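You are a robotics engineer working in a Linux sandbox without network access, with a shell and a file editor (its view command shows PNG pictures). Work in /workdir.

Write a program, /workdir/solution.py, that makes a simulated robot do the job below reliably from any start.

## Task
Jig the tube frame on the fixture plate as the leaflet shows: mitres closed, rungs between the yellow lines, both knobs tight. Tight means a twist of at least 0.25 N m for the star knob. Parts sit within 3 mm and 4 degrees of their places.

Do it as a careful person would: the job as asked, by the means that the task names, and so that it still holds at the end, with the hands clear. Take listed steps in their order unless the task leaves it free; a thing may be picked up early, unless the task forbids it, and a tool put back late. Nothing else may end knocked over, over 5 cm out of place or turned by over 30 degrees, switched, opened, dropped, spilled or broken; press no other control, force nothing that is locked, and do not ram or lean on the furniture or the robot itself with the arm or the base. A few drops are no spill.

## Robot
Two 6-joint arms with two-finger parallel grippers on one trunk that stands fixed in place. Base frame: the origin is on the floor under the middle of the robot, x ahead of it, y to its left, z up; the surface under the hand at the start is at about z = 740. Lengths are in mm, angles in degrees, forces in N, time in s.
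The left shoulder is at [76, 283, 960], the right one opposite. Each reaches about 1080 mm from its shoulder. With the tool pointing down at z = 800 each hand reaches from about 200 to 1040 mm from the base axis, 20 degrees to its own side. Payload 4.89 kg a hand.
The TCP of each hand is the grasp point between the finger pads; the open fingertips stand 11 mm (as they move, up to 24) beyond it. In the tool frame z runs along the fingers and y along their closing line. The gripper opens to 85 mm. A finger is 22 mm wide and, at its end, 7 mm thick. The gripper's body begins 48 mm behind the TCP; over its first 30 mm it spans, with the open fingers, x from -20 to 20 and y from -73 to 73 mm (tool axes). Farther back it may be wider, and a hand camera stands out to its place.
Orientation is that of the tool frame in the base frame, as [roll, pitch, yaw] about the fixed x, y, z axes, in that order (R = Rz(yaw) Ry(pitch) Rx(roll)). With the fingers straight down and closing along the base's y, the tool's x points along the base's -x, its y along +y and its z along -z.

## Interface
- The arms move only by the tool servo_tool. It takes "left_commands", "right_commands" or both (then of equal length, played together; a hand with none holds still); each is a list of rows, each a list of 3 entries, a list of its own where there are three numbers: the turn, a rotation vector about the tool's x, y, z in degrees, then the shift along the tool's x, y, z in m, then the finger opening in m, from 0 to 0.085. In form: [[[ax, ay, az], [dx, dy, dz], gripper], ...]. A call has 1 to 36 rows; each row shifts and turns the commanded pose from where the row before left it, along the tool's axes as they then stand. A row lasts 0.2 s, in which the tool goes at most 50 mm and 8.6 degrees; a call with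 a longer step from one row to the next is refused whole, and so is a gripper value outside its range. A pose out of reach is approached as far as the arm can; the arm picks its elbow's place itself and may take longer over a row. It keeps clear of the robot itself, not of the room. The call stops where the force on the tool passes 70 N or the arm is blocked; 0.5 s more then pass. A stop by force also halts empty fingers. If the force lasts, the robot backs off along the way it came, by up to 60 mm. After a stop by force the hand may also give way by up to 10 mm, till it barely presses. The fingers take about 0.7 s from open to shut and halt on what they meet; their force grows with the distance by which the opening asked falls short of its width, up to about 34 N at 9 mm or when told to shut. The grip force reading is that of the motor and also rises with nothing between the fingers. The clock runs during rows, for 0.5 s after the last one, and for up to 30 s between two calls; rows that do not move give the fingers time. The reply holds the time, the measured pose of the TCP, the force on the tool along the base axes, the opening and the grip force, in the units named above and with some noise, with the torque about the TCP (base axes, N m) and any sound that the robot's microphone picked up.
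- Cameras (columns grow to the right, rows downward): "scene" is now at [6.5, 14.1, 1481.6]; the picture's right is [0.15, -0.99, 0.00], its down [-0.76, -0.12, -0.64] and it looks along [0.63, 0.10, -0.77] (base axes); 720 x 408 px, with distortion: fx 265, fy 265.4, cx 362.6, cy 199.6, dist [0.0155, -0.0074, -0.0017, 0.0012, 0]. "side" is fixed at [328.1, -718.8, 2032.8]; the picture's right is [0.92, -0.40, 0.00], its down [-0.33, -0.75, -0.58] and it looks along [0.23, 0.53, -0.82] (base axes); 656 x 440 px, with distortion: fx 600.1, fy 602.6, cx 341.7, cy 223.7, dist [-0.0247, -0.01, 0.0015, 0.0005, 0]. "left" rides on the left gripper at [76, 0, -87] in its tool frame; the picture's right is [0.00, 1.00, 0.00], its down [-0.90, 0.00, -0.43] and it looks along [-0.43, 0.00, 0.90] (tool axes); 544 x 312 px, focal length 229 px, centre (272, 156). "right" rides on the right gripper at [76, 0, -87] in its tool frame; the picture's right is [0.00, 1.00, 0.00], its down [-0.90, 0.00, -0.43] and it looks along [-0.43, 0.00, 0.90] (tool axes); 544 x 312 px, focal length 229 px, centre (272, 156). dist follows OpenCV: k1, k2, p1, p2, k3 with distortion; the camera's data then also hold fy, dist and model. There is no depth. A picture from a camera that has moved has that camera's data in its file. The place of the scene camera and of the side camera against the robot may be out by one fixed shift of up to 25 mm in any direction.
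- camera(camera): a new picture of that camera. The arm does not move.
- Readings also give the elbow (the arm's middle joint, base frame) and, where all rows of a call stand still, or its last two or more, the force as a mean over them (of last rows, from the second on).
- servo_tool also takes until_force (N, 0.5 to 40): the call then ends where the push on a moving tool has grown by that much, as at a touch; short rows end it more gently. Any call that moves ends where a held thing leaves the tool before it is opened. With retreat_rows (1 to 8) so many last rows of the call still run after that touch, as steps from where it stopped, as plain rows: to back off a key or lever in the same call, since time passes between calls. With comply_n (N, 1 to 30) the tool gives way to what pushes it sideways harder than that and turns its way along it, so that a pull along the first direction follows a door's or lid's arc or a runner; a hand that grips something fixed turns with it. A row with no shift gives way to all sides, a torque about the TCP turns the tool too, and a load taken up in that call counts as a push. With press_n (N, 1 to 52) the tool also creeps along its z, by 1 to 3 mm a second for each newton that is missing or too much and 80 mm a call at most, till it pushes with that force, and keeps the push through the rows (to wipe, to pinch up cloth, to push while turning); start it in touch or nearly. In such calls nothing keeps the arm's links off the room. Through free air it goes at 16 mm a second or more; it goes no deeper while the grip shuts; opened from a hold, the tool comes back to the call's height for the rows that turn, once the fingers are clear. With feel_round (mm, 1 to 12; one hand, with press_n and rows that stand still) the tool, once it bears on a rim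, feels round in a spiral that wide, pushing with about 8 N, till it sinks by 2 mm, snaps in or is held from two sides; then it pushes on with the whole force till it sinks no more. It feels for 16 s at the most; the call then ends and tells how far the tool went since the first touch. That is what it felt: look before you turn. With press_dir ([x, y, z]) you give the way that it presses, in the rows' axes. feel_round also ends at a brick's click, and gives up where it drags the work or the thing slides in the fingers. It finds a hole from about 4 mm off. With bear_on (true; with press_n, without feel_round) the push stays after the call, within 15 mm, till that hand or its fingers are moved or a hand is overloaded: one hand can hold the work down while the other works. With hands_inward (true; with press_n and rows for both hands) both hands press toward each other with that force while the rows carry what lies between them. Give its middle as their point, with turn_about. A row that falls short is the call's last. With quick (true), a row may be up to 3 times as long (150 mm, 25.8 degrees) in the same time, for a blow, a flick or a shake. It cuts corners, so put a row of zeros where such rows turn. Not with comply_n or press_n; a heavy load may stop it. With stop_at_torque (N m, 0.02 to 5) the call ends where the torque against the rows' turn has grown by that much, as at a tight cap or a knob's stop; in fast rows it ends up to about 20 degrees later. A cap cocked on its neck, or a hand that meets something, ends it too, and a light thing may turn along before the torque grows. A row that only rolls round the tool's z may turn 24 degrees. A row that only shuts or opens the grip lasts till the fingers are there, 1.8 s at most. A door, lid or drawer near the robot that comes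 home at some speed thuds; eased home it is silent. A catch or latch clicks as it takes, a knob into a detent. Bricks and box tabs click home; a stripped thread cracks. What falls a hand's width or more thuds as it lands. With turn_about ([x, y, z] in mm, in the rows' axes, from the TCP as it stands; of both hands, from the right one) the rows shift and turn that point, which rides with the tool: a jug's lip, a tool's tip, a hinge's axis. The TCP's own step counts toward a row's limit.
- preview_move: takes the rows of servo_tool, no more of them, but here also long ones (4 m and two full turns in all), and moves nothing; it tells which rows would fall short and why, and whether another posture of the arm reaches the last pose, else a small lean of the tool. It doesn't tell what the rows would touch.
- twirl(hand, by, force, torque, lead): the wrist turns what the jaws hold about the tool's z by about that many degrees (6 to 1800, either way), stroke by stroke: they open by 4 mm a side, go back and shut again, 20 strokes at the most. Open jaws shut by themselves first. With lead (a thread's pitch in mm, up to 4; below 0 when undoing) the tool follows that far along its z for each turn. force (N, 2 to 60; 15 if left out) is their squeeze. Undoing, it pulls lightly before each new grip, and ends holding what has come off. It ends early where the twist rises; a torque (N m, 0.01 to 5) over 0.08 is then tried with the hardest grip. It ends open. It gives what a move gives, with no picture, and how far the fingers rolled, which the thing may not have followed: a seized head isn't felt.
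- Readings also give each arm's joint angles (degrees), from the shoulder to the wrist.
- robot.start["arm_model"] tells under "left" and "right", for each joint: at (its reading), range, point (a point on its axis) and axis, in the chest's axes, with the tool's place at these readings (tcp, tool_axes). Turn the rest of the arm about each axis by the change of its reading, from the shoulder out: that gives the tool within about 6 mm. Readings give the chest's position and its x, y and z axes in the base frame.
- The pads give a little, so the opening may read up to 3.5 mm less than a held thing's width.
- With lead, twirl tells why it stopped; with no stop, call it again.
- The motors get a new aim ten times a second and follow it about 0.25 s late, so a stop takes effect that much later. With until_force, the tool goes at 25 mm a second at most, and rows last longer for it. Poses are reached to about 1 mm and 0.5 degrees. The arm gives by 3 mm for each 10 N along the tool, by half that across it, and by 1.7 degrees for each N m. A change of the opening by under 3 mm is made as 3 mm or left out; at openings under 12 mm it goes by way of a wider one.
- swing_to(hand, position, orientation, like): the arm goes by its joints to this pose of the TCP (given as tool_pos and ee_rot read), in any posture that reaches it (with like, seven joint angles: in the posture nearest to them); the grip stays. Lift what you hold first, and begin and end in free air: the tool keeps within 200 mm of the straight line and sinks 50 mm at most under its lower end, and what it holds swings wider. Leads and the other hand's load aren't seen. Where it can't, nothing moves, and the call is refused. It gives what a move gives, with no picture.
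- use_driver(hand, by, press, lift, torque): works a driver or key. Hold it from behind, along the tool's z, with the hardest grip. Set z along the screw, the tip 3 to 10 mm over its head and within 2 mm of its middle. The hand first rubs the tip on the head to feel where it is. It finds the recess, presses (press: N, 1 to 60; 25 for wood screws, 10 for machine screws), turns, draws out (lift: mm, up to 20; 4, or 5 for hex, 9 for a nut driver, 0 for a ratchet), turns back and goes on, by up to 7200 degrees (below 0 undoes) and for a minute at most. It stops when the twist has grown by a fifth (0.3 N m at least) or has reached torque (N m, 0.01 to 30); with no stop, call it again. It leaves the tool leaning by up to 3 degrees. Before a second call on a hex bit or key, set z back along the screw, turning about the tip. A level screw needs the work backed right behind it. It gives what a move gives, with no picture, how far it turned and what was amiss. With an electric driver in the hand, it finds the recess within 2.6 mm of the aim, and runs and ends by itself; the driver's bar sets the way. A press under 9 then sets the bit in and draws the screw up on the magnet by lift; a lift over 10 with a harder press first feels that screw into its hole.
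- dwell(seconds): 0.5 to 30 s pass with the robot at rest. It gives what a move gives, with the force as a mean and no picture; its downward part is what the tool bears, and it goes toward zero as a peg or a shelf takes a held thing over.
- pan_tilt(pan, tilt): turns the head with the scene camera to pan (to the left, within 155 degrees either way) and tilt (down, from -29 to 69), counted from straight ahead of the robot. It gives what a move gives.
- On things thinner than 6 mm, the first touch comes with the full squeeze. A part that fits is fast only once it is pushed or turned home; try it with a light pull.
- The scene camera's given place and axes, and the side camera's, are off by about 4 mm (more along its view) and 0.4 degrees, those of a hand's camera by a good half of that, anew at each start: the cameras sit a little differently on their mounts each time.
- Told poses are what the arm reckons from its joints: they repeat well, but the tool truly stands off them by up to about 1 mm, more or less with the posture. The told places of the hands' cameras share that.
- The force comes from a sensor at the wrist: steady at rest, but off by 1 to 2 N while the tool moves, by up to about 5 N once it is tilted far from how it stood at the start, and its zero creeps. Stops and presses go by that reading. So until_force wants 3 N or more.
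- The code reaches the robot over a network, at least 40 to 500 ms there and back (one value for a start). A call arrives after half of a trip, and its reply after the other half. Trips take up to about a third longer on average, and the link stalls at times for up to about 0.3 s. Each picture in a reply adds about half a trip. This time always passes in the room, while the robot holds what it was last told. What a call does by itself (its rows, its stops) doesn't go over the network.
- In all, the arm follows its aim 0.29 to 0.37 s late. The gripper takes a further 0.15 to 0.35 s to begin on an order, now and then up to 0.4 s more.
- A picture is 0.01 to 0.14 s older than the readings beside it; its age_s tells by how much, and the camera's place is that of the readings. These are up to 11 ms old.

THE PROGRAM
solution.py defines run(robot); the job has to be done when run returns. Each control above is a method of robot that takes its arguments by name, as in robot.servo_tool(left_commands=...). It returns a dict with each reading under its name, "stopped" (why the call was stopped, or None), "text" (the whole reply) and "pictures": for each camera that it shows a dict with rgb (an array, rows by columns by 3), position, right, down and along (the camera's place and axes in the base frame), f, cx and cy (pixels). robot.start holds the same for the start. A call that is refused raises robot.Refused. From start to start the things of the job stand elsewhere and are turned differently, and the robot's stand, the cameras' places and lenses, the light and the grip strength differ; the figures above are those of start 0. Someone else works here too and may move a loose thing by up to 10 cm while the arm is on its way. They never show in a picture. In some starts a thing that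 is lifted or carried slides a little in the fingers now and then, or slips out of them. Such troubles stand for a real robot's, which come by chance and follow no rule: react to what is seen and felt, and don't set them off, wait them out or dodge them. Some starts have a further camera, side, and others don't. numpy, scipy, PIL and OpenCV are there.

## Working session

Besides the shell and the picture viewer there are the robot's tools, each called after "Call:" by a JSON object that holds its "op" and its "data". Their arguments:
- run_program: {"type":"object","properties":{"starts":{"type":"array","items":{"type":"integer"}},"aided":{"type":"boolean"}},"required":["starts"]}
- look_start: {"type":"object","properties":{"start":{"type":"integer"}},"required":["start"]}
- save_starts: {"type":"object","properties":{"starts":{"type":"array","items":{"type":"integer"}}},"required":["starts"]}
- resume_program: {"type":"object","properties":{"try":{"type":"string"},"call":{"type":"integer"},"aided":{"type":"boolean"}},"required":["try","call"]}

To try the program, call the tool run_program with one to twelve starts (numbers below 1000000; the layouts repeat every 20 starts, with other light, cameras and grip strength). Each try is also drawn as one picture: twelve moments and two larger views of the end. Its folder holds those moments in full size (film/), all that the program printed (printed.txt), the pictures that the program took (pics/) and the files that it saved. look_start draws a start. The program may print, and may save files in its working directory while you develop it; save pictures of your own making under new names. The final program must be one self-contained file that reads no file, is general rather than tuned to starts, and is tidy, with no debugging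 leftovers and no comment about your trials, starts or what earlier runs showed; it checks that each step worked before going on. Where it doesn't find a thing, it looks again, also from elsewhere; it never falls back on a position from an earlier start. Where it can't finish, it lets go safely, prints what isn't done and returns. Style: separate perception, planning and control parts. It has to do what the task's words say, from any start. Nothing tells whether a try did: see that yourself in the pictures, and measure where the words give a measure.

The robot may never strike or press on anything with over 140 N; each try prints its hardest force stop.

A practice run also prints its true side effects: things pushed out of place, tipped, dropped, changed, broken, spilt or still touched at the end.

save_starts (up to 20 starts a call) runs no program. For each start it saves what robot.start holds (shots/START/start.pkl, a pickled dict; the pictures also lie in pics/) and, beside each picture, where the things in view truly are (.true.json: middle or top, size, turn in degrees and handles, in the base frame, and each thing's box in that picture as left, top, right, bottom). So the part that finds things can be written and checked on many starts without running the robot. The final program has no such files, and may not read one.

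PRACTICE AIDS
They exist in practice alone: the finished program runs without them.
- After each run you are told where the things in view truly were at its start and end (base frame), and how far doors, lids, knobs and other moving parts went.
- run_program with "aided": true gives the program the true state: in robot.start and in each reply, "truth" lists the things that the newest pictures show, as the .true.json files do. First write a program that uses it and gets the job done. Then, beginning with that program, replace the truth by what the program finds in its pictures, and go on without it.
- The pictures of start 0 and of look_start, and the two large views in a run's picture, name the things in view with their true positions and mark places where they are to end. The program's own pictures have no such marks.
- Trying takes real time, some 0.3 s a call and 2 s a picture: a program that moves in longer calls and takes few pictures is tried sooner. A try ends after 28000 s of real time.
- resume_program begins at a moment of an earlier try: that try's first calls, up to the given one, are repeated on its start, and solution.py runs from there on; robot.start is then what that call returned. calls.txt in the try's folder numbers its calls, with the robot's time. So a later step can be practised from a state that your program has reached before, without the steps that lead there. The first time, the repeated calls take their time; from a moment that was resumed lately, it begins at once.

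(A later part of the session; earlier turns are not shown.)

```bash
cd /workdir && cat src/3_perception.py | head -420
```

```text
# =============================================================================
# Perception: pictures, finding things in them and measuring their poses
# =============================================================================

Fit = namedtuple("Fit", "pose support ends seen")
Matches = namedtuple("Matches", "points normals pixels offsets searched found")

ON_SURFACE = (30, 30, 0.05, 0.02, 0.02, 20)
IN_PLACE = (2, 2, 0.05, 0.02, 0.02, 10)
UNCONSTRAINED = (30, 30, 15, 15, 15, 20)
STEADY_IN_FINGERS = (1.5, 0.4, 0.7, 0.4, 1, 0.4)
SLID_IN_FINGERS = (8, 0.4, 5, 0.5, 6, 0.5)
ARM_ERROR = (0.8, 0.8, 0.8, 0.08, 0.08, 0.08)


def ramp(values, zero, one):
    return np.clip((values - zero) / (one - zero), 0, 1)


class View:
    """One picture with its camera, and maps of how much each pixel looks like each material."""

    def __init__(self, picture, tool=None, opening=85.0, wood=None):
        axes = np.stack([picture[name] for name in ("right", "down", "along")], axis=1)
        self.told_pose = shift(*picture["position"])
        self.told_pose[:3, :3] = Rotation.from_matrix(axes).as_matrix()
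        self.told_focal = np.array([picture["f"], picture.get("fy", picture["f"])], float)
        self.centre = np.array([picture["cx"], picture["cy"]]) - 0.5
        self.distortion = picture.get("dist")
        self.rgb, self.tool = np.asarray(picture["rgb"]), tool
        self.fingers = Solids() if tool is None else finger_solids(round(opening)).moved(tool)
        self.wood = self._wood_colour(wood)
        self.correct(np.zeros(7))

    def correct(self, mount):
        """Apply the camera's calibration: a twist of its mount and a change of focal length."""
        self.pose = self.told_pose @ twist_pose(mount[:6])
        self.focal = self.told_focal + mount[6]

    @property
    def eye(self):
        return self.pose[:3, 3]

    def project(self, points):
        local = (points - self.eye) @ self.pose[:3, :3]
        plane = local[:, :2] / np.maximum(local[:, 2:], 1.0)
        if self.distortion is not None:
            k1, k2, p1, p2, k3 = self.distortion
            x, y = np.clip(plane, -2, 2).T
            r2 = x * x + y * y
            scale = 1 + r2 * (k1 + r2 * (k2 + r2 * k3))
            plane = np.c_[x * scale + 2 * p1 * x * y + p2 * (r2 + 2 * x * x),
                          y * scale + p1 * (r2 + 2 * y * y) + 2 * p2 * x * y]
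        return plane * self.focal + self.centre

    def shows(self, points, border=4):
        pixels = self.project(points)
        limit = np.array(self.rgb.shape[1::-1]) - 1 - border
        ahead = (points - self.eye) @ self.pose[:3, 2] > 20
        return ahead & (pixels >= border).all(axis=1) & (pixels <= limit).all(axis=1)

    def rays(self, pixels):
        """A hand camera's lines of sight through the pixels."""
        return np.c_[(pixels - self.centre) / self.focal, np.ones(len(pixels))] @ self.pose[:3, :3].T

    def covered_by(self, solids):
        """A mask of a hand camera's pixels that look at the solids."""
        rows, columns = self.rgb.shape[:2]
        grid = np.stack(np.meshgrid(np.arange(0.5, columns, 2), np.arange(0.5, rows, 2)), -1)
        hit = solids.hide(self.eye, self.eye + 2000 * self.rays(grid.reshape(-1, 2))).reshape(grid.shape[:2])
        return hit.repeat(2, 0).repeat(2, 1)[:rows, :columns]

    def sample(self, image, pixels):
        where = [pixels[..., 1], pixels[..., 0]]
        if image.ndim == 2:
            return map_coordinates(image, where, order=1, mode="nearest")
        return np.stack([map_coordinates(image[..., c], where, order=1, mode="nearest") for c in range(3)], -1)

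    @cached_property
    def colour(self):
        return cv2.GaussianBlur(self.rgb.astype(np.float32), (0, 0), 0.6)

    @cached_property
    def paleness(self):
        """High on bare steel, lower on wood, paint and the plate."""
        red, blue = self.colour[..., 0], self.colour[..., 2]
        return np.minimum(red, blue) - 0.25 * red

    @cached_property
    def _logs(self):
        """Warmth (red over blue), redness (red over green) and brightness, as logarithms."""
        red, green, blue = np.moveaxis(np.log(cv2.GaussianBlur(self.rgb.astype(np.float32), (0, 0), 0.9) + 6), 2, 0)
        return np.stack([red - blue, red - green, (red + green + blue) / 3], -1)

    def _wood_colour(self, known):
        warmth, redness, brightness = np.moveaxis(self._logs, 2, 0)
        wood = (warmth > 0.35) & (warmth < 1.2) & (redness > 0.1) & (redness < 0.5) & (brightness > 4.0)
        if known is not None:
            wood &= np.abs(warmth - known[0]) < 0.15
        if wood.mean() < 0.1:
            return np.array([0.6, 0.22, 4.7]) if known is None else known
        return np.median(self._logs[wood], axis=0)

    @cached_property
    def tones(self):
        warmth, redness, brightness = np.moveaxis(self._logs - self.wood.astype(np.float32), 2, 0)
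        blue = ramp(warmth, -0.6, -1.0)
        grey = ramp(warmth, -0.08, -0.26) * (1 - blue)
        nearby = cv2.medianBlur(np.uint8(np.clip(brightness[::4, ::4] * 60 + 160, 0, 255)), 31)
        contrast = brightness - (cv2.resize(nearby, brightness.shape[::-1]).astype(np.float32) - 160) / 60
        return {"blue": blue,
                "red": ramp(redness, 0.25, 0.7),
                "steel": grey * ramp(brightness, -0.6, -0.3),
                "plate": grey * ramp(brightness, 0.25, -0.15),
                "paper": grey * ramp(brightness, 0.1, 0.35),
                "black": ramp(np.minimum(contrast, brightness + 0.2), -0.35, -0.8) * ramp(redness, 0.4, 0.2) * (1 - blue),
                "wood": ramp(np.abs(warmth - 0.05), 0.3, 0.15) * ramp(brightness, -0.9, -0.6)}


def edge_choice(view, shape, pose, coarse):
    """The edge samples to look for, those of them that have to show, and the directions that lead out of the part."""
    eye = apply(inverse(pose), view.eye)
    rays = eye - shape.points
    rays /= np.linalg.norm(rays, axis=1, keepdims=True)
    facing_a, facing_b = (shape.face_a * rays).sum(1), (shape.face_b * rays).sum(1)
    if shape.tone == "steel":
        up_a, up_b = shape.face_a @ pose[2, :3] > 0.72, shape.face_b @ pose[2, :3] > 0.72
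        on_top = (up_a != up_b) & (np.where(up_a, facing_a, facing_b) > 0.1)
        return on_top, on_top, np.where(up_a[:, None], shape.face_b, shape.face_a)
    silhouette, outward = facing_a * facing_b < 0, shape.face_a + shape.face_b
    if coarse:
        return silhouette & ~shape.is_peg, silhouette, outward
    pixels_deep = shape.depth * view.focal[0] / np.linalg.norm(eye - shape.points, axis=1)
    front = np.maximum(facing_a, facing_b)
    distinct = np.where(silhouette, front, np.minimum(facing_a, facing_b)) * pixels_deep > 3
    marks = shape.is_mark & (facing_a > 0.25)
    return distinct | marks, silhouette | marks, outward


def match_edges(view, shape, pose, others, reach, coarse):
    """Search across each visible edge sample, up to reach pixels, for the edge in the picture."""
    chosen, needed, outward = edge_choice(view, shape, pose, coarse)
    points = apply(pose, shape.points)
    chosen = chosen & view.shows(points)
    blockers = shape.solids.grown(-0.4).moved(pose) + others + view.fingers.grown(1.0)
    chosen[chosen] = ~blockers.hide(view.eye, points[chosen])
    points, outward = points[chosen], outward[chosen] @ pose[:3, :3].T
    pixels = view.project(points)
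    along = view.project(points + 0.1 * shape.tangents[chosen] @ pose[:3, :3].T) - pixels
    along /= np.linalg.norm(along, axis=1, keepdims=True) + 1e-12
    normals = along[:, ::-1] * (1, -1)
    normals *= np.where(((view.project(points + 0.1 * outward) - pixels) * normals).sum(1) < 0, -1, 1)[:, None]
    steps = np.arange(-reach - 1, reach + 1.01, 0.5)
    grid = (pixels[:, None, None] + steps[:, None, None] * normals[:, None, None]
            + np.array([-1, 0, 1])[:, None] * along[:, None, None])
    if coarse:
        profile = view.sample(view.tones[shape.tone], grid).mean(axis=2)
        slope, least = profile[:, :-2] - profile[:, 2:], 0.06
    elif shape.tone == "steel":
        profile = view.sample(view.paleness, grid).mean(axis=2)
        slope, least = profile[:, :-2] - profile[:, 2:], 2.0
    else:
        profile = view.sample(view.colour, grid).mean(axis=2)
        slope, least = np.linalg.norm(profile[:, :-2] - profile[:, 2:], axis=2), 4.0
    steps = steps[2:-2]
    before, here, after = slope[:, :-2], slope[:, 1:-1], slope[:, 2:]
    strength = np.where((here >= before) & (here >= after) & (here > least), here, 0)
    best = np.argmax(strength * np.exp(-0.8 * (steps / reach) ** 2), axis=1)
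    row = np.arange(len(best))
    found = strength[row, best] > 0
    before, here, after = before[row, best], here[row, best], after[row, best]
    offsets = steps[best] + 0.25 * (before - after) / np.minimum(before - 2 * here + after, -1e-6)
    numbers = np.flatnonzero(chosen)
    return Matches(shape.points[numbers[found]], normals[found], (pixels + offsets[:, None] * normals)[found],
                   offsets[found], numbers[needed[chosen]], numbers[found & needed[chosen] & (np.abs(offsets) < 1)])


def solve_pose(pose, prior, frame, spread, views, matches, scale):
    """Robust Gauss-Newton steps on the edge distances; spread weighs twists in frame from the prior pose."""
    stiffness = 1 / np.array(spread, float) ** 2
    for _ in range(3):
        hessian = np.diag(stiffness)
        gradient = stiffness * pose_twist(inverse(frame) @ pose @ inverse(prior) @ frame)
        for view, match in zip(views, matches):
            points = apply(pose, match.points)
            errors = ((view.project(points) - match.pixels) * match.normals).sum(1)
            local = (points - view.eye) @ view.pose[:3, :3]
            pull = match.normals * view.focal / local[:, 2:]
            pull = np.c_[pull, -(pull * local[:, :2]).sum(1) / local[:, 2]] @ view.pose[:3, :3].T @ frame[:3, :3]
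            rows = np.c_[pull, np.radians(np.cross(apply(inverse(frame), points), pull))]
            weights = 1 / (1 + (errors / scale) ** 2)
            hessian += rows.T @ (rows * weights[:, None])
            gradient += rows.T @ (errors * weights)
        pose = frame @ twist_pose(-np.linalg.solve(hessian, gradient)) @ inverse(frame) @ pose
    return pose


def fit_shape(shape, pose, views, others, spread, frame=None, coarse=(), fine=(2.5, 2, 2)):
    """Refine a pose on the edges in the views: first on the material's outline, then on fine edges."""
    frame = shift(*apply(pose, shape.middle)) if frame is None else frame
    prior = pose
    for reach, is_coarse in [(r, True) for r in coarse] + [(r, False) for r in fine]:
        matches = [match_edges(view, shape, pose, others, reach, is_coarse) for view in views]
        pose = solve_pose(pose, prior, frame, spread, views, matches, max(0.5, reach / 4))
    matches = [match_edges(view, shape, pose, others, 2, False) for view in views]
    searched = np.concatenate([match.searched for match in matches])
    tried, hits = Counter(shape.edge_ids[searched]), Counter(shape.edge_ids[np.concatenate([m.found for m in matches])])
    shares = {edge: hits[edge] / count for edge, count in tried.items() if count >= 4}
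    ends = [shares.get(edge, 0) for edge in set(shape.edge_ids[np.abs(shape.tangents[:, 0]) < 0.9])]
    return Fit(pose, float(np.mean(list(shares.values()) or [0])), max(ends), len(searched))


def refit(shape, pose, views, others, spread=ON_SURFACE):
    """The best fit near a pose, sought over short and over longer distances; a far one has to be clearly better."""
    starts = [pose @ turn(Z, yaw) for yaw in ((0, 20, -20) if shape is KNOB else (0,))]
    fits = [fit_shape(shape, start, views, others, spread, coarse=coarse, fine=(3, 2, 2))
            for coarse in ((), (6, 3), (14, 8, 4)) for start in starts]
    moves = [np.linalg.norm(apply(fit.pose - pose, shape.middle)) for fit in fits]
    merits = [fit.support - np.clip(0.04 * (move - 1.5), 0, 0.15) for fit, move in zip(fits, moves)]
    fit = next(fit for fit, merit in zip(fits, merits) if merit > max(merits) - 0.04)
    step = 360 / shape.turns
    return fit._replace(pose=fit.pose @ turn(Z, step * round(yaw_of(inverse(fit.pose) @ pose) / step)))


def is_sure(shape, fit):
    """Whether a fit stands on enough edges; a tube also needs an end, or it may lie anywhere along its line."""
    return fit.seen > 24 and fit.support > 0.6 and (shape.tone != "steel" or fit.ends > 0.5)


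class TopMap:
    """The views' evidence for one material, projected onto a level plane."""

    def __init__(self, views, tone, height, centre, reach, hidden=Solids(), cell=2.0):
        self.cell, self.origin = cell, np.asarray(centre[:2], float) - reach
        count = int(2 * reach / cell) + 1
        grid = np.mgrid[:count, :count][::-1].reshape(2, -1).T * cell + self.origin
        points = np.c_[grid, np.full(len(grid), height)]
        samples, lit = [], np.zeros(len(points), bool)
        for view in views:
            shown = np.flatnonzero(view.shows(points))
            samples.append((shown, view.sample(view.tones[tone], view.project(points[shown]))))
            lit[shown] |= samples[-1][1] > 0.2
        total, weight = np.zeros(len(points)), np.zeros(len(points))
        for view, (shown, values) in zip(views, samples):
            keep = lit[shown]
            keep[keep] = ~(hidden + view.fingers.grown(2.0)).hide(view.eye, points[shown[keep]])
            share = (300 / np.linalg.norm(points[shown[keep]] - view.eye, axis=1)) ** 4
            total[shown[keep]] += share * values[keep]
            weight[shown[keep]] += share
        self.value = (total / np.maximum(weight, 1e-12)).reshape(count, count).astype(np.float32)

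    def _pixels(self, polygon, origin):
        return [np.int32(np.round((polygon - origin) / self.cell * 16))]

    def erase(self, polygon):
        cv2.fillPoly(self.value, self._pixels(polygon, self.origin), 0, shift=4)

    def mean(self, polygon):
        mask = cv2.fillPoly(np.zeros(self.value.shape, np.uint8), self._pixels(polygon, self.origin), 1, shift=4)
        return float(self.value[mask > 0].mean()) if mask.any() else 0.0

    def peaks(self, polygon, yaws, count, least, surround=None, ring=8.0):
        """The best (score, x, y, yaw) for a polygon that is full of the material, with none around it."""
        rows, columns = np.nonzero(self.value > 0.3)
        if not len(rows):
            return []
        half = int((np.linalg.norm(polygon if surround is None else surround, axis=1).max() + ring) / self.cell) + 2
        top, left = max(rows.min() - 15, 0), max(columns.min() - 15, 0)
        value = self.value[top:rows.max() + 16, left:columns.max() + 16]
        best, best_yaw = np.zeros_like(value), np.zeros_like(value)
        blank, origin = np.zeros((2 * half + 1,) * 2, np.uint8), -half * self.cell
        disc = cv2.getStructuringElement(cv2.MORPH_ELLIPSE, (2 * int(ring / self.cell) + 1,) * 2)
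        for yaw in yaws:
            spin = turn(Z, yaw)[:2, :2].T
            inside = cv2.fillPoly(blank.copy(), self._pixels(polygon @ spin, origin), 1, shift=4)
            outer = (cv2.dilate(inside, disc) if surround is None
                     else cv2.fillPoly(inside.copy(), self._pixels(surround @ spin, origin), 1, shift=4))
            kernel = inside / inside.sum() - (outer - inside) / (outer - inside).sum()
            score = cv2.filter2D(value, -1, kernel.astype(np.float32), borderType=cv2.BORDER_CONSTANT)
            best_yaw[score > best] = yaw
            best = np.maximum(best, score)
        rows, columns = np.nonzero((best == cv2.dilate(best, np.ones((9, 9)))) & (best > least))
        found = [(float(best[r, c]), *(self.origin + self.cell * np.array([c + left, r + top])), float(best_yaw[r, c]))
                 for r, c in zip(rows, columns)]
        return sorted(found, reverse=True)[:count]


def footprint(shape, pose):
    return apply(pose, np.c_[shape.outline, np.zeros(len(shape.outline))])[:, :2]


def find_upright(shape, views, surface, centre, reach, others, count):
    """Up to count things of this shape that stand on the surface within reach of the centre."""
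    height = surface + shape.height
    top = TopMap(views, shape.tone, height, centre, reach + shape.radius, others.grown(0.5))
    yaws = np.arange(0, 360 / shape.turns, np.clip(np.degrees(5 / shape.radius), 2, 10))
    middle, fits = shape.middle[:2], []
    for _, x, y, yaw in top.peaks(shape.outline - middle, yaws, count + 4, 0.22):
        pose = flat_pose(x, y, height, yaw) @ shift(*-middle)
        if top.mean(footprint(shape, pose)) < 0.4:
            continue
        fit = fit_shape(shape, pose, views, others, ON_SURFACE, coarse=(8, 5, 3))
        room = others.distance(apply(fit.pose, shape.skin)).min()
        if is_sure(shape, fit) and top.mean(footprint(shape, fit.pose)) > 0.45 and room > -4:
            fits.append(fit)
            top.erase(footprint(shape, fit.pose))
    return sorted(fits, key=lambda fit: -fit.support)[:count]


def guess_plate(views, centre, reach):
    """The plate's rough pose from its dark rectangle, or None."""
    top = TopMap(views, "plate", TABLE_Z + PLATE.height, centre, reach, cell=5.0)
    peaks = top.peaks(PLATE.outline, np.arange(-90, 90, 2), 1, 0.35, ring=20)
    return flat_pose(*peaks[0][1:3], TABLE_Z + PLATE.height, peaks[0][3]) if peaks else None


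def measure_plate(views, centre):
    """The plate's pose from close views, or None."""
    guess = guess_plate(views, centre, 330)
    if guess is None:
        return None
    fit = fit_shape(PLATE, guess, views, Solids(), (30, 30, 5, 0.5, 0.5, 10), coarse=(8, 4), fine=(5, 3, 2))
    return flat_pose(*fit.pose[:2, 3], guess[2, 3], yaw_of(fit.pose)) if is_sure(PLATE, fit) else None


def register_plate(view, plate, others, spread=ARM_ERROR, fine=(3, 2, 2)):
    """The plate's pose as this one picture has it."""
    return fit_shape(PLATE, plate, [view], others + STUD_SOLIDS.grown(1.0).moved(plate), spread, view.pose, fine=fine)


def calibrate(views, plate):
    """A hand camera's mount and the plate's pose, from pictures of the plate at several hand turns."""
    studs = STUD_SOLIDS.grown(1.0).moved(plate)
    seen = [register_plate(view, plate, Solids(), (4, 4, 4, 0.5, 0.5, 0.5), (8, 5, 3, 2)).pose for view in views]
    matches = [match_edges(view, PLATE, pose, studs, 2, False) for view, pose in zip(views, seen)]

    def errors(values):
        pose = plate @ flat_pose(*values[7:])
        distances = []
        for view, match in zip(views, matches):
            view.correct(values[:7])
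            distances.append(((view.project(apply(pose, match.points)) - match.pixels) * match.normals).sum(1))
        distances = np.concatenate(distances)
        distances /= (1 + (distances / 0.6) ** 2) ** 0.25
        return np.r_[distances, values / (3, 3, 3, 0.4, 0.4, 0.4, 0.7, 30, 30, 0.5, 10)]

    values = least_squares(errors, np.zeros(11), x_scale="jac").x
    for view in views:
        view.correct(values[:7])
    return values[:7], plate @ flat_pose(*values[7:])


def find_leaflet(views, plate):
    """The pose of the middle of the leaflet's foot, its x pointing away from the plate; or None."""
    top = TopMap(views, "paper", TABLE_Z + 2, apply(plate, (280, 0, 0)), 420, PLATE.solids.moved(plate), cell=3.0)
    yaws = yaw_of(plate) + np.arange(-25, 25.1, 1.0)
    peaks = top.peaks(rectangle(5, 210) + (5, 0), yaws, 1, 0.3, surround=rectangle(12, 225) - (2, 0))
    return flat_pose(*peaks[0][1:3], TABLE_Z, peaks[0][3]) if peaks else None


def fit_held(shape, in_hand, view):
    """The held part's pose in this picture; it may have slid or swung between the pads."""
    pose, pads = view.tool @ in_hand, view.tool @ shift(z=14)
    spin = np.r_[np.zeros(5), 15 * (shape is KNOB)]
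    steady, *slid = [fit_shape(shape, pose, [view], Solids(), spread + spin, pads, coarse, fine=(3, 2, 2))
                     for spread, coarse in ((STEADY_IN_FINGERS, ()), (SLID_IN_FINGERS, (6, 3)),
                                            (SLID_IN_FINGERS, (14, 8, 4)))]
    slid = max(slid, key=lambda fit: fit.support)
    return slid if slid.support > steady.support + 0.08 else steady


class Evidence:
    """What the hand cameras' views show of one material, apart from the things that are known to look like it."""

    def __init__(self, views, tone, lookalikes):
        self.views = views
        self.maps = [np.where(view.covered_by((lookalikes + view.fingers).grown(3.0)), 0,
                              cv2.GaussianBlur(view.tones[tone], (0, 0), 1.2) - 0.45) for view in views]

    def at(self, points):
        """For each view and point: positive where the material shows, negative where it doesn't, else zero."""
        values = np.zeros((len(self.views), len(points)))
        for view, image, row in zip(self.views, self.maps, values):
            pixels = np.round(view.project(points)).astype(int)
            shown = ((pixels >= 0) & (pixels < image.shape[::-1])).all(axis=1)
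            row[shown] = image[pixels[shown, 1], pixels[shown, 0]]
        return np.where(points[:, 2] > TABLE_Z - 2, values, -0.5)

    def overlap(self, points, normals):
        """How much each sample of a face adds to the overlap of a thing's picture with the material."""
        facing = [np.maximum(((view.eye - points) * normals).sum(1), 0) / np.linalg.norm(view.eye - points, axis=1)
                  for view in self.views]
        return (self.at(points) * facing).sum(0)

    def seeds(self, centre, reach, count, random):
        """The points within reach of the centre where the material most likely is."""
        points = [np.empty((0, 3))]
        for view, image in zip(self.views, self.maps):
            pixels = np.argwhere(image > 0.05)[:, ::-1]
            rays = view.rays(pixels[random.integers(len(pixels), size=6000)] if len(pixels) else pixels)
            heights = TABLE_Z + random.uniform(5, 90, len(rays))
            points.append(view.eye + rays * ((heights - view.eye[2]) / np.minimum(rays[:, 2], -0.05))[:, None])
        points = np.vstack(points)
        points = points[np.linalg.norm((points - centre)[:, :2], axis=1) < reach]
        return points[np.argsort(-self.at(points).sum(0) - random.uniform(0, 1, len(points)))[:count]]


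def face_samples(shape, count, random):
    """Points spread evenly over the faces of a shape's body, from its middle, and their normals."""
    hulls = [ConvexHull(piece) for piece in shape.body]
    triangles = np.vstack([hull.points[hull.simplices] for hull in hulls])
    areas = np.linalg.norm(np.cross(triangles[:, 1] - triangles[:, 0], triangles[:, 2] - triangles[:, 0]), axis=1)
    chosen = np.searchsorted(np.cumsum(areas) / areas.sum(), (np.arange(count) + 0.5) / count)
    points = (random.dirichlet((1, 1, 1), count)[:, :, None] * triangles[chosen]).sum(1)
    normals = np.vstack([hull.equations[:, :3] for hull in hulls])[chosen]
    keep = normals[:, 2] > 0.9 if shape.tone == "steel" else shape.solids.distance(points + normals) > 0
    return points[keep] - shape.middle, normals[keep]
```

```bash
cd /workdir && sed -n 421,540p src/3_perception.py; cat src/4_planning.py
```

```text
def rough_poses(shape, evidence, centre, reach, count):
    """Distinct poses in which the shape covers its material, by a random search from many seeds.

    A tube mirrors the table in its sides, so only its upper face counts.
    """
    random = np.random.default_rng(0)
    middles = evidence.seeds(centre, reach, 300, random)
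    if not len(middles):
        return []
    steel = shape.tone == "steel"
    probes, normals = face_samples(shape, 300 if steel else 140, random)
    turns = Rotation.from_quat(random.normal(size=(len(middles), 4)) * ((0, 0, 1, 1) if steel else 1))

    def score(middles, turns):
        axes = turns.as_matrix().transpose(0, 2, 1)
        overlap = evidence.overlap((middles[:, None] + probes @ axes).reshape(-1, 3), (normals @ axes).reshape(-1, 3))
        return overlap.reshape(len(middles), -1).mean(1) - 10 * (steel & (axes[:, 2, 2] < 0.72))

    scores = score(middles, turns)
    for size in np.geomspace(0.6 * shape.radius, 1.0, 130):
        moved = middles + random.normal(size=middles.shape) * size * random.uniform(0, 0.7, (len(middles), 1))
        swing = random.normal(size=middles.shape) * size / shape.radius * random.uniform(0, 1.5, (len(middles), 1))
        turned = Rotation.from_rotvec(swing) * turns
        new = score(moved, turned)
        better = new > scores
        middles[better], scores[better] = moved[better], new[better]
        turns = Rotation.from_quat(np.where(better[:, None], turned.as_quat(), turns.as_quat()))
    poses = []
    for i in np.argsort(-scores):
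        pose = shift(*middles[i]) @ turn(turns[i].as_rotvec(degrees=True), 1.0) @ shift(*-shape.middle)
        corners = apply(pose, shape.corners)
        if len(poses) < count and all(np.abs(corners - apply(other, shape.corners)).max() > 9 for other in poses):
            poses.append(pose)
    return poses


def find_fallen(shape, bench, views, centre, reach):
    """The best fit for a part that may lie any way up, on the table or on other things; or None."""
    lookalikes = sum((part.solids for part in bench.parts if part.shape.tone == shape.tone), bench.leaflet)
    others, fits = bench.solids(), []
    lyings = [np.eye(4)]
    if shape in (LONG, SHORT):
        lyings = [rolled(shape, roll) for roll in (0, 90, 270)] + [turn(Z, 180)]
    elif shape is KNOB:
        lyings.append(shift(z=-KNOB.depth) @ turn(X, 180))
    guesses = rough_poses(shape, Evidence(views, shape.tone, lookalikes), centre, reach, 32 // len(lyings))
    for pose in guesses + [part.pose for part in bench.gone if part.shape is shape]:
        for lying in lyings:
            fit = fit_shape(shape, pose @ lying, views, others, UNCONSTRAINED, coarse=(6, 4, 3), fine=(3, 2, 2, 2))
            skin = apply(fit.pose, shape.skin)
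            gap = min(others.distance(skin).min(), skin[:, 2].min() - TABLE_Z)
            print("       try", apply(fit.pose, shape.middle).round(), "tilt %.0f gap %.1f" % (tilt_of(fit.pose), gap), "s%.2f w%.2f n%d" % fit[1:]) if VERBOSE else 0  # DBG
            if is_sure(shape, fit) and fit.support > 0.67 and abs(gap) < 4:
                fits.append(fit)
    fit = max(fits, key=lambda fit: fit.support, default=None)
    if fit and shape is BAR and tilt_of(fit.pose) > 90:
        return fit._replace(pose=fit.pose @ rolled(BAR, 180))
    return fit


def tie_to_plate(bench, view):
    """Correct the view's place so that the plate, if it shows, stands where the bench has it."""
    fit = register_plate(view, bench.plate, bench.solids_of_parts().grown(1.0))
    if is_sure(PLATE, fit) and fit.seen > 80:
        view.pose = bench.plate @ inverse(fit.pose) @ view.pose


def fit_known(bench, part, views):
    """A known part's fit; on the plate, the edges that butt against its neighbours are left out."""
    if part.on_table or tilt_of(part.pose) > 5:
        return refit(part.shape, part.pose, views, bench.solids(part))
    return refit(part.shape, part.pose, views, bench.solids_of_parts(part).grown(2.5), IN_PLACE)


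def find_missing_parts(bench, views, centre, reach, fallen=True):
    """Add to the bench the missing parts that the views show within reach of the centre."""
    for shape in filter(bench.missing, PART_SHAPES):
        fits = find_upright(shape, views, TABLE_Z, centre, reach, bench.solids(), bench.missing(shape))
        print("  found", shape.name, [(apply(f.pose, shape.middle)[:2].round(), round(f.support, 2)) for f in fits])  # DBG
        if fallen and (not fits or fits[0].support < 0.9):
            fit = find_fallen(shape, bench, views, centre, reach)
            if fit: print("  fallen", shape.name, apply(fit.pose, shape.middle).round(1), "tilt %.1f" % tilt_of(fit.pose), "s%.2f w%.2f n%d" % fit[1:])  # DBG
            if fit and (not fits or fit.support > fits[0].support + 0.04):
                fits = [fit]
        bench.parts += [Part(shape, fit.pose) for fit in fits]


def update_bench(bench, views, centre, reach):
    """Measure anew the parts that the views show, and look for those that have gone.

    A seated part that can't be made out keeps its place unless it turns up elsewhere.
    """
    for view in views:
        tie_to_plate(bench, view)
    gone = []
    for part in bench.parts:
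        if np.linalg.norm((part.middle - centre)[:2]) < reach + part.shape.radius and not bench.is_clamped(part):
            fit = fit_known(bench, part, views)
            print("     check", part.shape.name, part.middle.round(), pose_twist(inverse(part.pose) @ fit.pose), "s%.2f w%.2f n%d" % fit[1:])  # DBG
            if fit.seen > 24 and fit.support < (0.45 if part.place else 0.7):
                gone.append(part)
            elif fit.seen > 60:
                part.pose = fit.pose
                if part.place and not bench.fills(part.pose, part.place, leeway=1.15):
                    part.place = None
    for part in gone:
        bench.lose(part)
    find_missing_parts(bench, views, centre, reach)
    bench.note_seated()
    for part in gone:
        if bench.missing(part.shape) and any(place is part.place for place in bench.open_places()):
            bench.parts.append(part)
VERBOSE = False  # DBG


# =============================================================================
# Planning: reach, clearance, grasps and routes
# =============================================================================

Grip = namedtuple("Grip", "width depth steepest seating other")
Grasp = namedtuple("Grasp", "tool held width opening cost seats")
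Leg = namedtuple("Leg", "part hand grasp target place cost")
Drag = namedtuple("Drag", "part hand tool offset cost")


def from_either_end(*offsets):
    return [(sign * offset, 0, yaw) for offset in offsets for sign, yaw in ((-1, 0), (1, 180))]


# Holds are (x, y, yaw) on the part, best first. From a seating hold the camera sees the part's holes, or looks
# straight down on its end.
GRIPS = {
    STOP: Grip(24, 17, 24, [(28, 0, 0), (0, 28, 90), (34, 0, 0), (0, 34, 90)],
               [(30, 0, 180), (0, 30, 270), (42, 0, 0), (0, 42, 90), (42, 0, 180), (0, 42, 270)]),
    LONG: Grip(25, 20, 0, from_either_end(66), from_either_end(0, 30, -30, -60)),
    SHORT: Grip(25, 14, 0, from_either_end(-4), from_either_end(22, -22, 42, -42)),
    RUNG: Grip(25, 16, 0, from_either_end(-19), from_either_end(0, 20, 40, -40)),
    BAR: Grip(26, 10, 16, from_either_end(5, 18), from_either_end(-15, 35, -35, 55)),
    KNOB: Grip(39, 15, 0, [(0, 0, yaw) for yaw in range(0, 360, 30)], [])}

# Ways into the fit, as (x, y, z, tilt) of the part's underside from its place. A long tube or a rung goes in with
# one end first and is pushed toward that end, which makes room for the other. A short tube slides in from
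# outside over the stops, so that its mitres centre it.
WAYS_IN = {
    STOP: [(0, 0, 14, 0)],
    LONG: [(-3, -3, 32, 2), (-3, -3, 20, 2), (0.6, -3, 20, 2), (0.6, -3, 13, 0), (0, -3, 13, 0)],
    SHORT: [(0, 4, 30, 0), (0, 4, 22.5, 0), (0, -0.3, 22.5, 0)],
    RUNG: [(-3, 0, 34, 4.5), (-3, 0, 25, 4.5), (0.8, 0, 25, 4.5), (0.8, 0, 19, 0), (0, 0, 19, 0)],
    BAR: [(0, 0, 25, 0)],
    KNOB: [(0, 0, 13, 0)]}

# How far across its place a tube is pushed once it is down: a long one out against the stops, a short one in,
# which closes its mitres.
SNUG = {LONG: 4.0, SHORT: -1.2}

# How a fallen part can be set down on its way back to upright. The first ones end upright: a tube or bar that lay
# on its side is let go so far over that it tips the rest of the way.
TIPPING, ON_SIDE = [turn(X, 33), turn(X, -33)], [turn(X, 90), turn(X, -90)]
RESTS = {STOP: ([np.eye(4)], [turn(X, 90), turn(Y, -90)]),
         KNOB: ([np.eye(4)], [turn(X, 90) @ turn(Z, yaw) for yaw in range(0, 360, 30)]),
         LONG: (TIPPING, ON_SIDE), SHORT: (TIPPING, ON_SIDE), BAR: (TIPPING, ON_SIDE), RUNG: ([], [])}

# Where a part is aimed, from its measured place, at each try to seat it.
NUDGES = ((0, 0), (0, 0), (0.8, 0), (-0.8, 0), (0, 0.8), (0, -0.8))

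LOOK_HEIGHT = 75.0
STEEPEST_LEAN = 60.0
FARTHEST_ACROSS = 300.0
CARRY_GAP = 14.0
CARRY_DROOP = 0.1


class Kinematics:
    """Reach and wrist roll of one arm, from the joint model that the robot gives."""

    def __init__(self, start, hand):
        model = start["arm_model"][hand]
        points, axes = np.array(model["point"]), np.array(model["axis"])
        across = unit(axes[1])
        self.base = points[0] + start["chest position"]
        self.span = sum(np.linalg.norm(np.cross(points[b] - points[a], across)) for a, b in ((1, 3), (3, 4)))
        self.offset = (points[5] - points[0]) @ across
        self.link = abs((points[6] - points[5]) @ axes[5])
        self.tool = abs((np.array(model["tcp"]) - points[5]) @ axes[6])

    def wrist(self, pose):
        """The wrist's distance from the shoulder, the angle of the last joint and the height of the forearm's end."""
        wrist = pose[:3, 3] - self.tool * pose[:3, 2] - self.base
        bearing = np.arctan2(wrist[1], wrist[0]) - np.arcsin(np.clip(self.offset / np.hypot(*wrist[:2]), -1, 1))
        across = np.array([-np.sin(bearing), np.cos(bearing), 0])
        axis = unit(np.cross(pose[:3, 2], across))
        return (np.linalg.norm(wrist - self.link * axis - self.offset * across),
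                np.degrees(np.arctan2(axis @ pose[:3, 1], -axis @ pose[:3, 0])),
                self.base[2] + wrist[2] - self.link * axis[2] - TABLE_Z)

    def slack(self, pose):
        """How far the pose is from the arm's limits, in mm of stretch; negative out of reach."""
        stretch, roll, height = self.wrist(pose)
        return min(stretch - 230, self.span - 7 - stretch, 2 * (170 - abs(roll)), 2 * (height - 130))

    def within_reach(self, pose):
        """The pose, drawn toward the shoulder as far as that is needed."""
        while self.wrist(pose)[0] > self.span - 9:
            pose = shift(*(5 * unit((self.base - pose[:3, 3]) * (1, 1, 0.2)))) @ pose
        return pose

    def line(self, start, goal, step, angle=8.2):
        """Poses on a straight line that swing about the vertical the way the wrist allows."""
        change = goal[:3, :3] @ start[:3, :3].T
        swing = np.degrees(np.arctan2(change[1, 0] - change[0, 1], change[0, 0] + change[1, 1]))
        lean = Rotation.from_matrix(turn(Z, -swing)[:3, :3] @ change).as_rotvec(degrees=True)
        travel = goal[:3, 3] - start[:3, 3]

        def at(share):
            pose = turn(Z, share * swing) @ turn(lean, share) @ start
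            pose[:3, 3] = start[:3, 3] + share * travel
            return pose

        rolls = [self.wrist(at(share))[1] for share in np.linspace(0, 1, 5)]
        if np.abs(np.diff(rolls)).max() > 180:
            swing -= np.copysign(360, swing)
        count = int(max(np.linalg.norm(travel) / step, np.hypot(swing, np.linalg.norm(lean)) / angle)) + 1
        return [at(share) for share in np.arange(1, count + 1) / count]


@lru_cache(maxsize=None)
def grasps_of(shape):
    """The ways to grip a part, cheapest first. Poses are the tool's in the part's frame."""
    grip, grasps = GRIPS[shape], []
    for rank, (x, y, yaw) in enumerate(grip.seating + grip.other):
        for pitch in (0, 8, -8, 16, 24, 32, 40):
            depth = grip.depth - 11 * abs(np.sin(np.radians(pitch)))
            lead = 0.35 * depth * np.tan(np.radians(pitch))
            tip = apply(flat_pose(x, y, -depth, yaw), (lead, 0, 0))
            held = hand_pose(tip, yaw, pitch) @ shift(z=-tip_reach(grip.width))
            own = shape.solids.distance(apply(held, hand_skin(grip.width + 8))).min()
            if own < 2.5:
                continue
            seats = rank < len(grip.seating) and abs(pitch) <= grip.steepest
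            for roll in (0, 5, -5, 10, -10):
                lift = 22 * abs(np.sin(np.radians(roll)))
                tool = hand_pose(tip + lift * Z, yaw, pitch, roll) @ shift(z=-tip_reach(grip.width))
                for spare, price in ((18, 0), (12, 1), (7, 3)):
                    cost = rank // 2 * (shape is not KNOB) + abs(pitch) / 5 + abs(roll) * grip.depth / 20 + price
                    grasps.append(Grasp(tool, held, grip.width, grip.width + spare, cost, seats and not roll))
    return sorted(grasps, key=lambda grasp: grasp.cost)


@lru_cache(maxsize=None)
def turning_grasps_of(shape):
    """The ways to grip a part that lies on its side or its back."""
    width, pitches, middle = GRIPS[shape].width, range(-180, 180, 15), -shape.depth / 2
    if shape is KNOB:
        holds = [(hand_pose((0, 0, middle), yaw, pitch) @ shift(aside, 0, beyond), width, price)
                 for yaw, pitch in product(range(0, 360, 30), pitches)
                 for aside, beyond, price in ((0, 6, 0), (0, -2, 2), (7, -2, 4), (-7, -2, 4))]
        holds += [(hand_pose((0, 0, -shape.depth - 5), yaw, pitch) @ shift(z=2), 20, 5)
                  for yaw, pitch in product(range(0, 360, 30), pitches)]
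    elif shape is STOP:
        holds = [(hand_pose((x, y, middle), yaw + end, pitch) @ shift(z=beyond), width, price)
                 for x, y, yaw in ((32, 0, 0), (0, 32, 90), (48, 0, 0), (0, 48, 90))
                 for end, pitch in product((0, 180), pitches) for beyond, price in ((6, 0), (-2, 2))]
    else:
        height = shape.outline[:, 1].max() + middle - 8
        holds = [(rolled(shape, roll) @ hand_pose((x, y, height), yaw), shape.depth, 0)
                 for roll in (90, -90) for x, y, yaw in from_either_end(0, 25, -25)]
    grasps = []
    for tip, width, price in holds:
        tool = tip @ shift(z=-tip_reach(width))
        if shape.solids.distance(apply(tool, hand_skin(width + 8))).min() > 1.5:
            grasps += [Grasp(tool, tool, width, width + spare, price + extra, False) for spare, extra in ((18, 0), (10, 2))]
    return grasps


def backed_off(tool):
    """The pose from which the hand looks at what it grips with the tool's pose."""
    return raised(tool @ shift(z=-30), LOOK_HEIGHT - 30)


def way_in(shape, target):
    """The part's poses on its way into the fit."""
    underside = shift(z=-shape.height)
    return [target @ shift(x, y, z) @ underside @ turn(Y, tilt) @ inverse(underside) for x, y, z, tilt in WAYS_IN[shape]]


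def fingertips_on(point, yaw, pitch):
    """The tool pose that sets the lowest edge of the shut fingertips on the point."""
    return hand_pose(point, yaw, pitch) @ shift(-11 * np.sign(pitch), 0, -tip_reach(0))


def carried_skin(shape, in_hand):
    """Points on a held part in the tool frame, with room for its ends to droop."""
    lever = np.linalg.norm(shape.skin[:, :2] - inverse(in_hand)[:2, 3], axis=1)
    return apply(in_hand, np.vstack([shape.skin, shape.skin - np.outer(CARRY_DROOP * lever, Z)]))


class Planner:
    """Chooses parts, hands, grasps and routes."""

    def __init__(self, bench, kinematics):
        self.bench, self.kinematics = bench, kinematics
        self.failures = Counter()

    def note_failure(self, leg):
        self.failures[leg.part.shape, leg.hand, leg.grasp.held.tobytes()] += 1

    def strain(self, hand, tool):
        """A price for working near the arm's limits; None where the tool can't come down on this pose."""
        if tilt_of(tool) < 180 - STEEPEST_LEAN or SIDE[hand] * tool[1, 3] < -FARTHEST_ACROSS:
            return None
        slack = min(self.kinematics[hand].slack(pose) for pose in (tool, backed_off(tool)))
        return None if slack < 0 else 3 * np.exp(-slack / 15) + (self.kinematics[hand].wrist(tool)[1] / 300) ** 2

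    def has_room(self, tool, openings, part, margin):
        points = np.vstack([apply(tool, hand_skin(opening)) for opening in openings])
        return points[:, 2].min() > TABLE_Z + 0.8 and self.bench.clearance(points, part) > margin

    def picks(self, part, pose, grasps, margin=3.0):
        """Each (cost, hand, grasp) that can take the part at this pose, with one opening for each hold."""
        taken = set()
        for grasp in grasps:
            if id(grasp.tool) in taken:
                continue
            tool = pose @ grasp.tool
            strains = {hand: self.strain(hand, tool) for hand in HANDS}
            if any(strain is not None for strain in strains.values()):
                if self.has_room(tool, (grasp.opening, grasp.width), part, margin):
                    taken.add(id(grasp.tool))
                    for hand, strain in strains.items():
                        if strain is not None:
                            failures = self.failures[part.shape, hand, grasp.held.tobytes()]
                            yield grasp.cost + strain + 2 * failures, hand, grasp

    def put_cost(self, part, hand, tool, width):
        """The price of letting the part go with the tool at this pose; None where that can't be done."""
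        strain = self.strain(hand, tool)
        return strain if strain is not None and self.has_room(tool, (width + 8,), part, 1.5) else None

    def can_seat(self, leg, in_hand):
        """Whether the part can still be seated as it lies in the fingers; a knob has to turn about the tool's axis."""
        if leg.part.shape is KNOB:
            middle = apply(in_hand, KNOB.middle)
            if np.hypot(*middle[:2]) > 2.5 or tilt_of(in_hand @ leg.grasp.held) > 3:
                return False
        return self.put_cost(leg.part, leg.hand, leg.target @ inverse(in_hand), leg.grasp.width) is not None

    def direct(self, part, pose, place):
        """The best leg that takes the part from this pose to its place, or None."""
        best = None
        for cost, hand, grasp in self.picks(part, pose, [grasp for grasp in grasps_of(part.shape) if grasp.seats]):
            if best and grasp.cost >= best.cost:
                break
            for target in self.bench.targets(place):
                extra = self.put_cost(part, hand, target @ grasp.held, grasp.width)
                if extra is not None and (best is None or cost + extra < best.cost):
                    best = Leg(part, hand, grasp, target, place, cost + extra)
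        return best

    def free_spots(self, part, rest=np.eye(4)):
        """Poses for the part on the free table before the plate, nearest to the middle first."""
        shape = part.shape
        lying = rest @ shift(*-shape.middle)
        height = TABLE_Z - apply(lying, shape.corners)[:, 2].min()
        for y in (0, -90, 90, -180, 180, -270, 270):
            for yaw in np.arange(0, 360 / (shape.turns if tilt_of(rest) == 0 else 1), 30):
                pose = flat_pose(self.bench.plate[0, 3] - 215, y, height, yaw) @ lying
                if self.bench.clearance(apply(pose, shape.skin), part) > 22:
                    yield pose

    def staged(self, part, place):
        """The best leg that sets the part down where a second leg can take it to its place, or None."""
        picks = sorted(self.picks(part, part.pose, grasps_of(part.shape)), key=lambda pick: pick[0])
        best, tried = None, 0
        for spot in self.free_spots(part) if picks else ():
            onward = self.direct(part, spot, place)
            for cost, hand, grasp in picks if onward else ():
                if best and cost + onward.cost >= best.cost:
                    break
                extra = self.put_cost(part, hand, spot @ grasp.held, grasp.width)
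                if extra is not None and (best is None or cost + extra + onward.cost < best.cost):
                    best = Leg(part, hand, grasp, spot, None, cost + extra + onward.cost)
            tried += best is not None
            if tried > 8:
                break
        return best

    def righting(self, part, pose=None, most_legs=3):
        """The first of the fewest legs that stand a fallen part upright again, or None."""
        pose = part.pose if pose is None else pose
        picks = list(self.picks(part, pose, turning_grasps_of(part.shape), margin=1.5))

        def lean(tool):
            return (180 - tilt_of(tool)) ** 2 / 300

        def legs(rests):
            """The best leg to each of some free spots, the cheapest first."""
            found = []
            for spot in [spot for rest in rests for spot in islice(self.free_spots(part, rest), 12)] if picks else ():
                options = sorted((Leg(part, hand, grasp, spot, None, cost + lean(pose @ grasp.tool) + lean(spot @ grasp.held))
                                  for cost, hand, grasp in picks), key=lambda leg: leg.cost)
                for leg in options:
                    extra = self.put_cost(part, leg.hand, raised(spot, 3 * (rests is TIPPING)) @ leg.grasp.held, leg.grasp.width)
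                    if extra is not None:
                        found.append(leg._replace(cost=leg.cost + extra))
                        break
            return sorted(found, key=lambda leg: leg.cost)

        upright, between = RESTS[part.shape]
        finishing = legs(upright)
        if finishing or most_legs == 1:
            return next(iter(finishing), None)
        halfway = legs(between)[:4]
        return next((leg for count in range(1, most_legs) for leg in halfway if self.righting(part, leg.target, count)), None)

    def resting_spot(self, part, hand, in_hand, width):
        """A free spot where the hand can set down what it holds, or None."""
        return next((spot for spot in self.free_spots(part)
                     if self.put_cost(part, hand, raised(spot, 8) @ inverse(in_hand), width) is not None), None)

    def drag(self, part):
        """A slide under the fingertips that brings the part to where it can be gripped, or None."""
        skin = apply(part.pose, part.shape.skin)
        room = min(self.bench.clearance(skin, part) - 1, 8)
        grasps = grasps_of(part.shape) if tilt_of(part.pose) < 45 else turning_grasps_of(part.shape)
        top = skin[np.argmin(np.linalg.norm(skin - (part.middle + 40 * Z), axis=1))]
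        tools = [fingertips_on(top, yaw, pitch) for pitch in (0, 16, 32, 40) for yaw in (0, 45, -45, 90, -90)]
        for distance, yaw in product((40, 80, 120, 180), yaw_of(part.pose) + np.arange(0, 360, 45)):
            moves = [shift(*step * heading(yaw)) for step in range(0, distance + 1, 20)]
            if any(self.bench.clearance(apply(move, skin), part) < room for move in moves[1:]):
                continue
            if not self.bench.is_inside(apply(moves[-1], part.middle)):
                continue
            if not any(cost < 8 for cost, _, _ in self.picks(part, moves[-1] @ part.pose, grasps)):
                continue
            for tool, hand in product(tools, HANDS):
                if all(self.strain(hand, move @ tool) is not None and self.has_room(move @ tool, (0,), part, 3.0)
                       for move in moves):
                    return Drag(part, hand, tool, distance * heading(yaw), distance)
        return None

    def next_step(self, place):
        """The next leg or drag toward filling the place, or None. A fallen part is cleared first."""
        loose = self.bench.loose(place.shape)
        plans = (lambda part: self.direct(part, part.pose, place), lambda part: self.staged(part, place))
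        for parts, more in (([part for part in loose if not part.on_table], (self.righting, self.drag)), (loose, ())):
            for plan in plans + more:
                steps = [step for step in map(plan, parts) if step]
                if steps:
                    return min(steps, key=lambda step: step.cost)
        return next(filter(None, map(self.drag, loose)), None)

    def lift_needed(self, pose, points, floor, part):
        """How far the pose has to be raised to keep the points over the floor and clear of all things."""
        points = apply(pose, points)
        lift = max(0.0, floor - points[:, 2].min())
        while (lack := CARRY_GAP - self.bench.clearance(points + lift * Z, part)) > 0:
            lift += max(lack, 4.0)
        return lift

    def route(self, hand, start, goal, opening, part=None, in_hand=None):
        """Waypoints that keep just clear of the things below, so that a slip ends in a short fall; or None."""
        kinematics, points = self.kinematics[hand], hand_skin(round(opening))
        floor = TABLE_Z + 60
        if part is not None:
            skin = carried_skin(part.shape, in_hand)
            points, floor = np.vstack([points, skin]), TABLE_Z + 22 - 0.7 * CARRY_DROOP * part.shape.radius
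        routes = []
        for detour in (0, 90, 200):
            drawn = [shift(*(detour * unit((kinematics.base - pose[:3, 3]) * (1, 1, 0)))) @ pose for pose in (start, goal)]
            corners = [start, *drawn, goal] if detour else [start, goal]
            poses = [start] + [pose for a, b in zip(corners, corners[1:]) for pose in kinematics.line(a, b, 22)]
            lifts = np.array([self.lift_needed(pose, points, floor, part) for pose in poses])
            apart = np.abs(np.subtract.outer(np.arange(len(poses)), np.arange(len(poses))))
            lifts = (lifts - 12 * np.maximum(apart - 1, 0)).max(axis=1)
            poses = [kinematics.within_reach(raised(pose, lift)) for pose, lift in zip(poses, lifts)]
            if all(kinematics.slack(pose) > -4 and self.bench.clearance(apply(pose, points), part) > CARRY_GAP / 2
                   for pose in poses[1:]):
                routes.append((lifts.max() + detour / 4, poses + [goal]))
                if lifts.max() < 110:
                    break
        return min(routes, key=lambda route: route[0])[1] if routes else None
```

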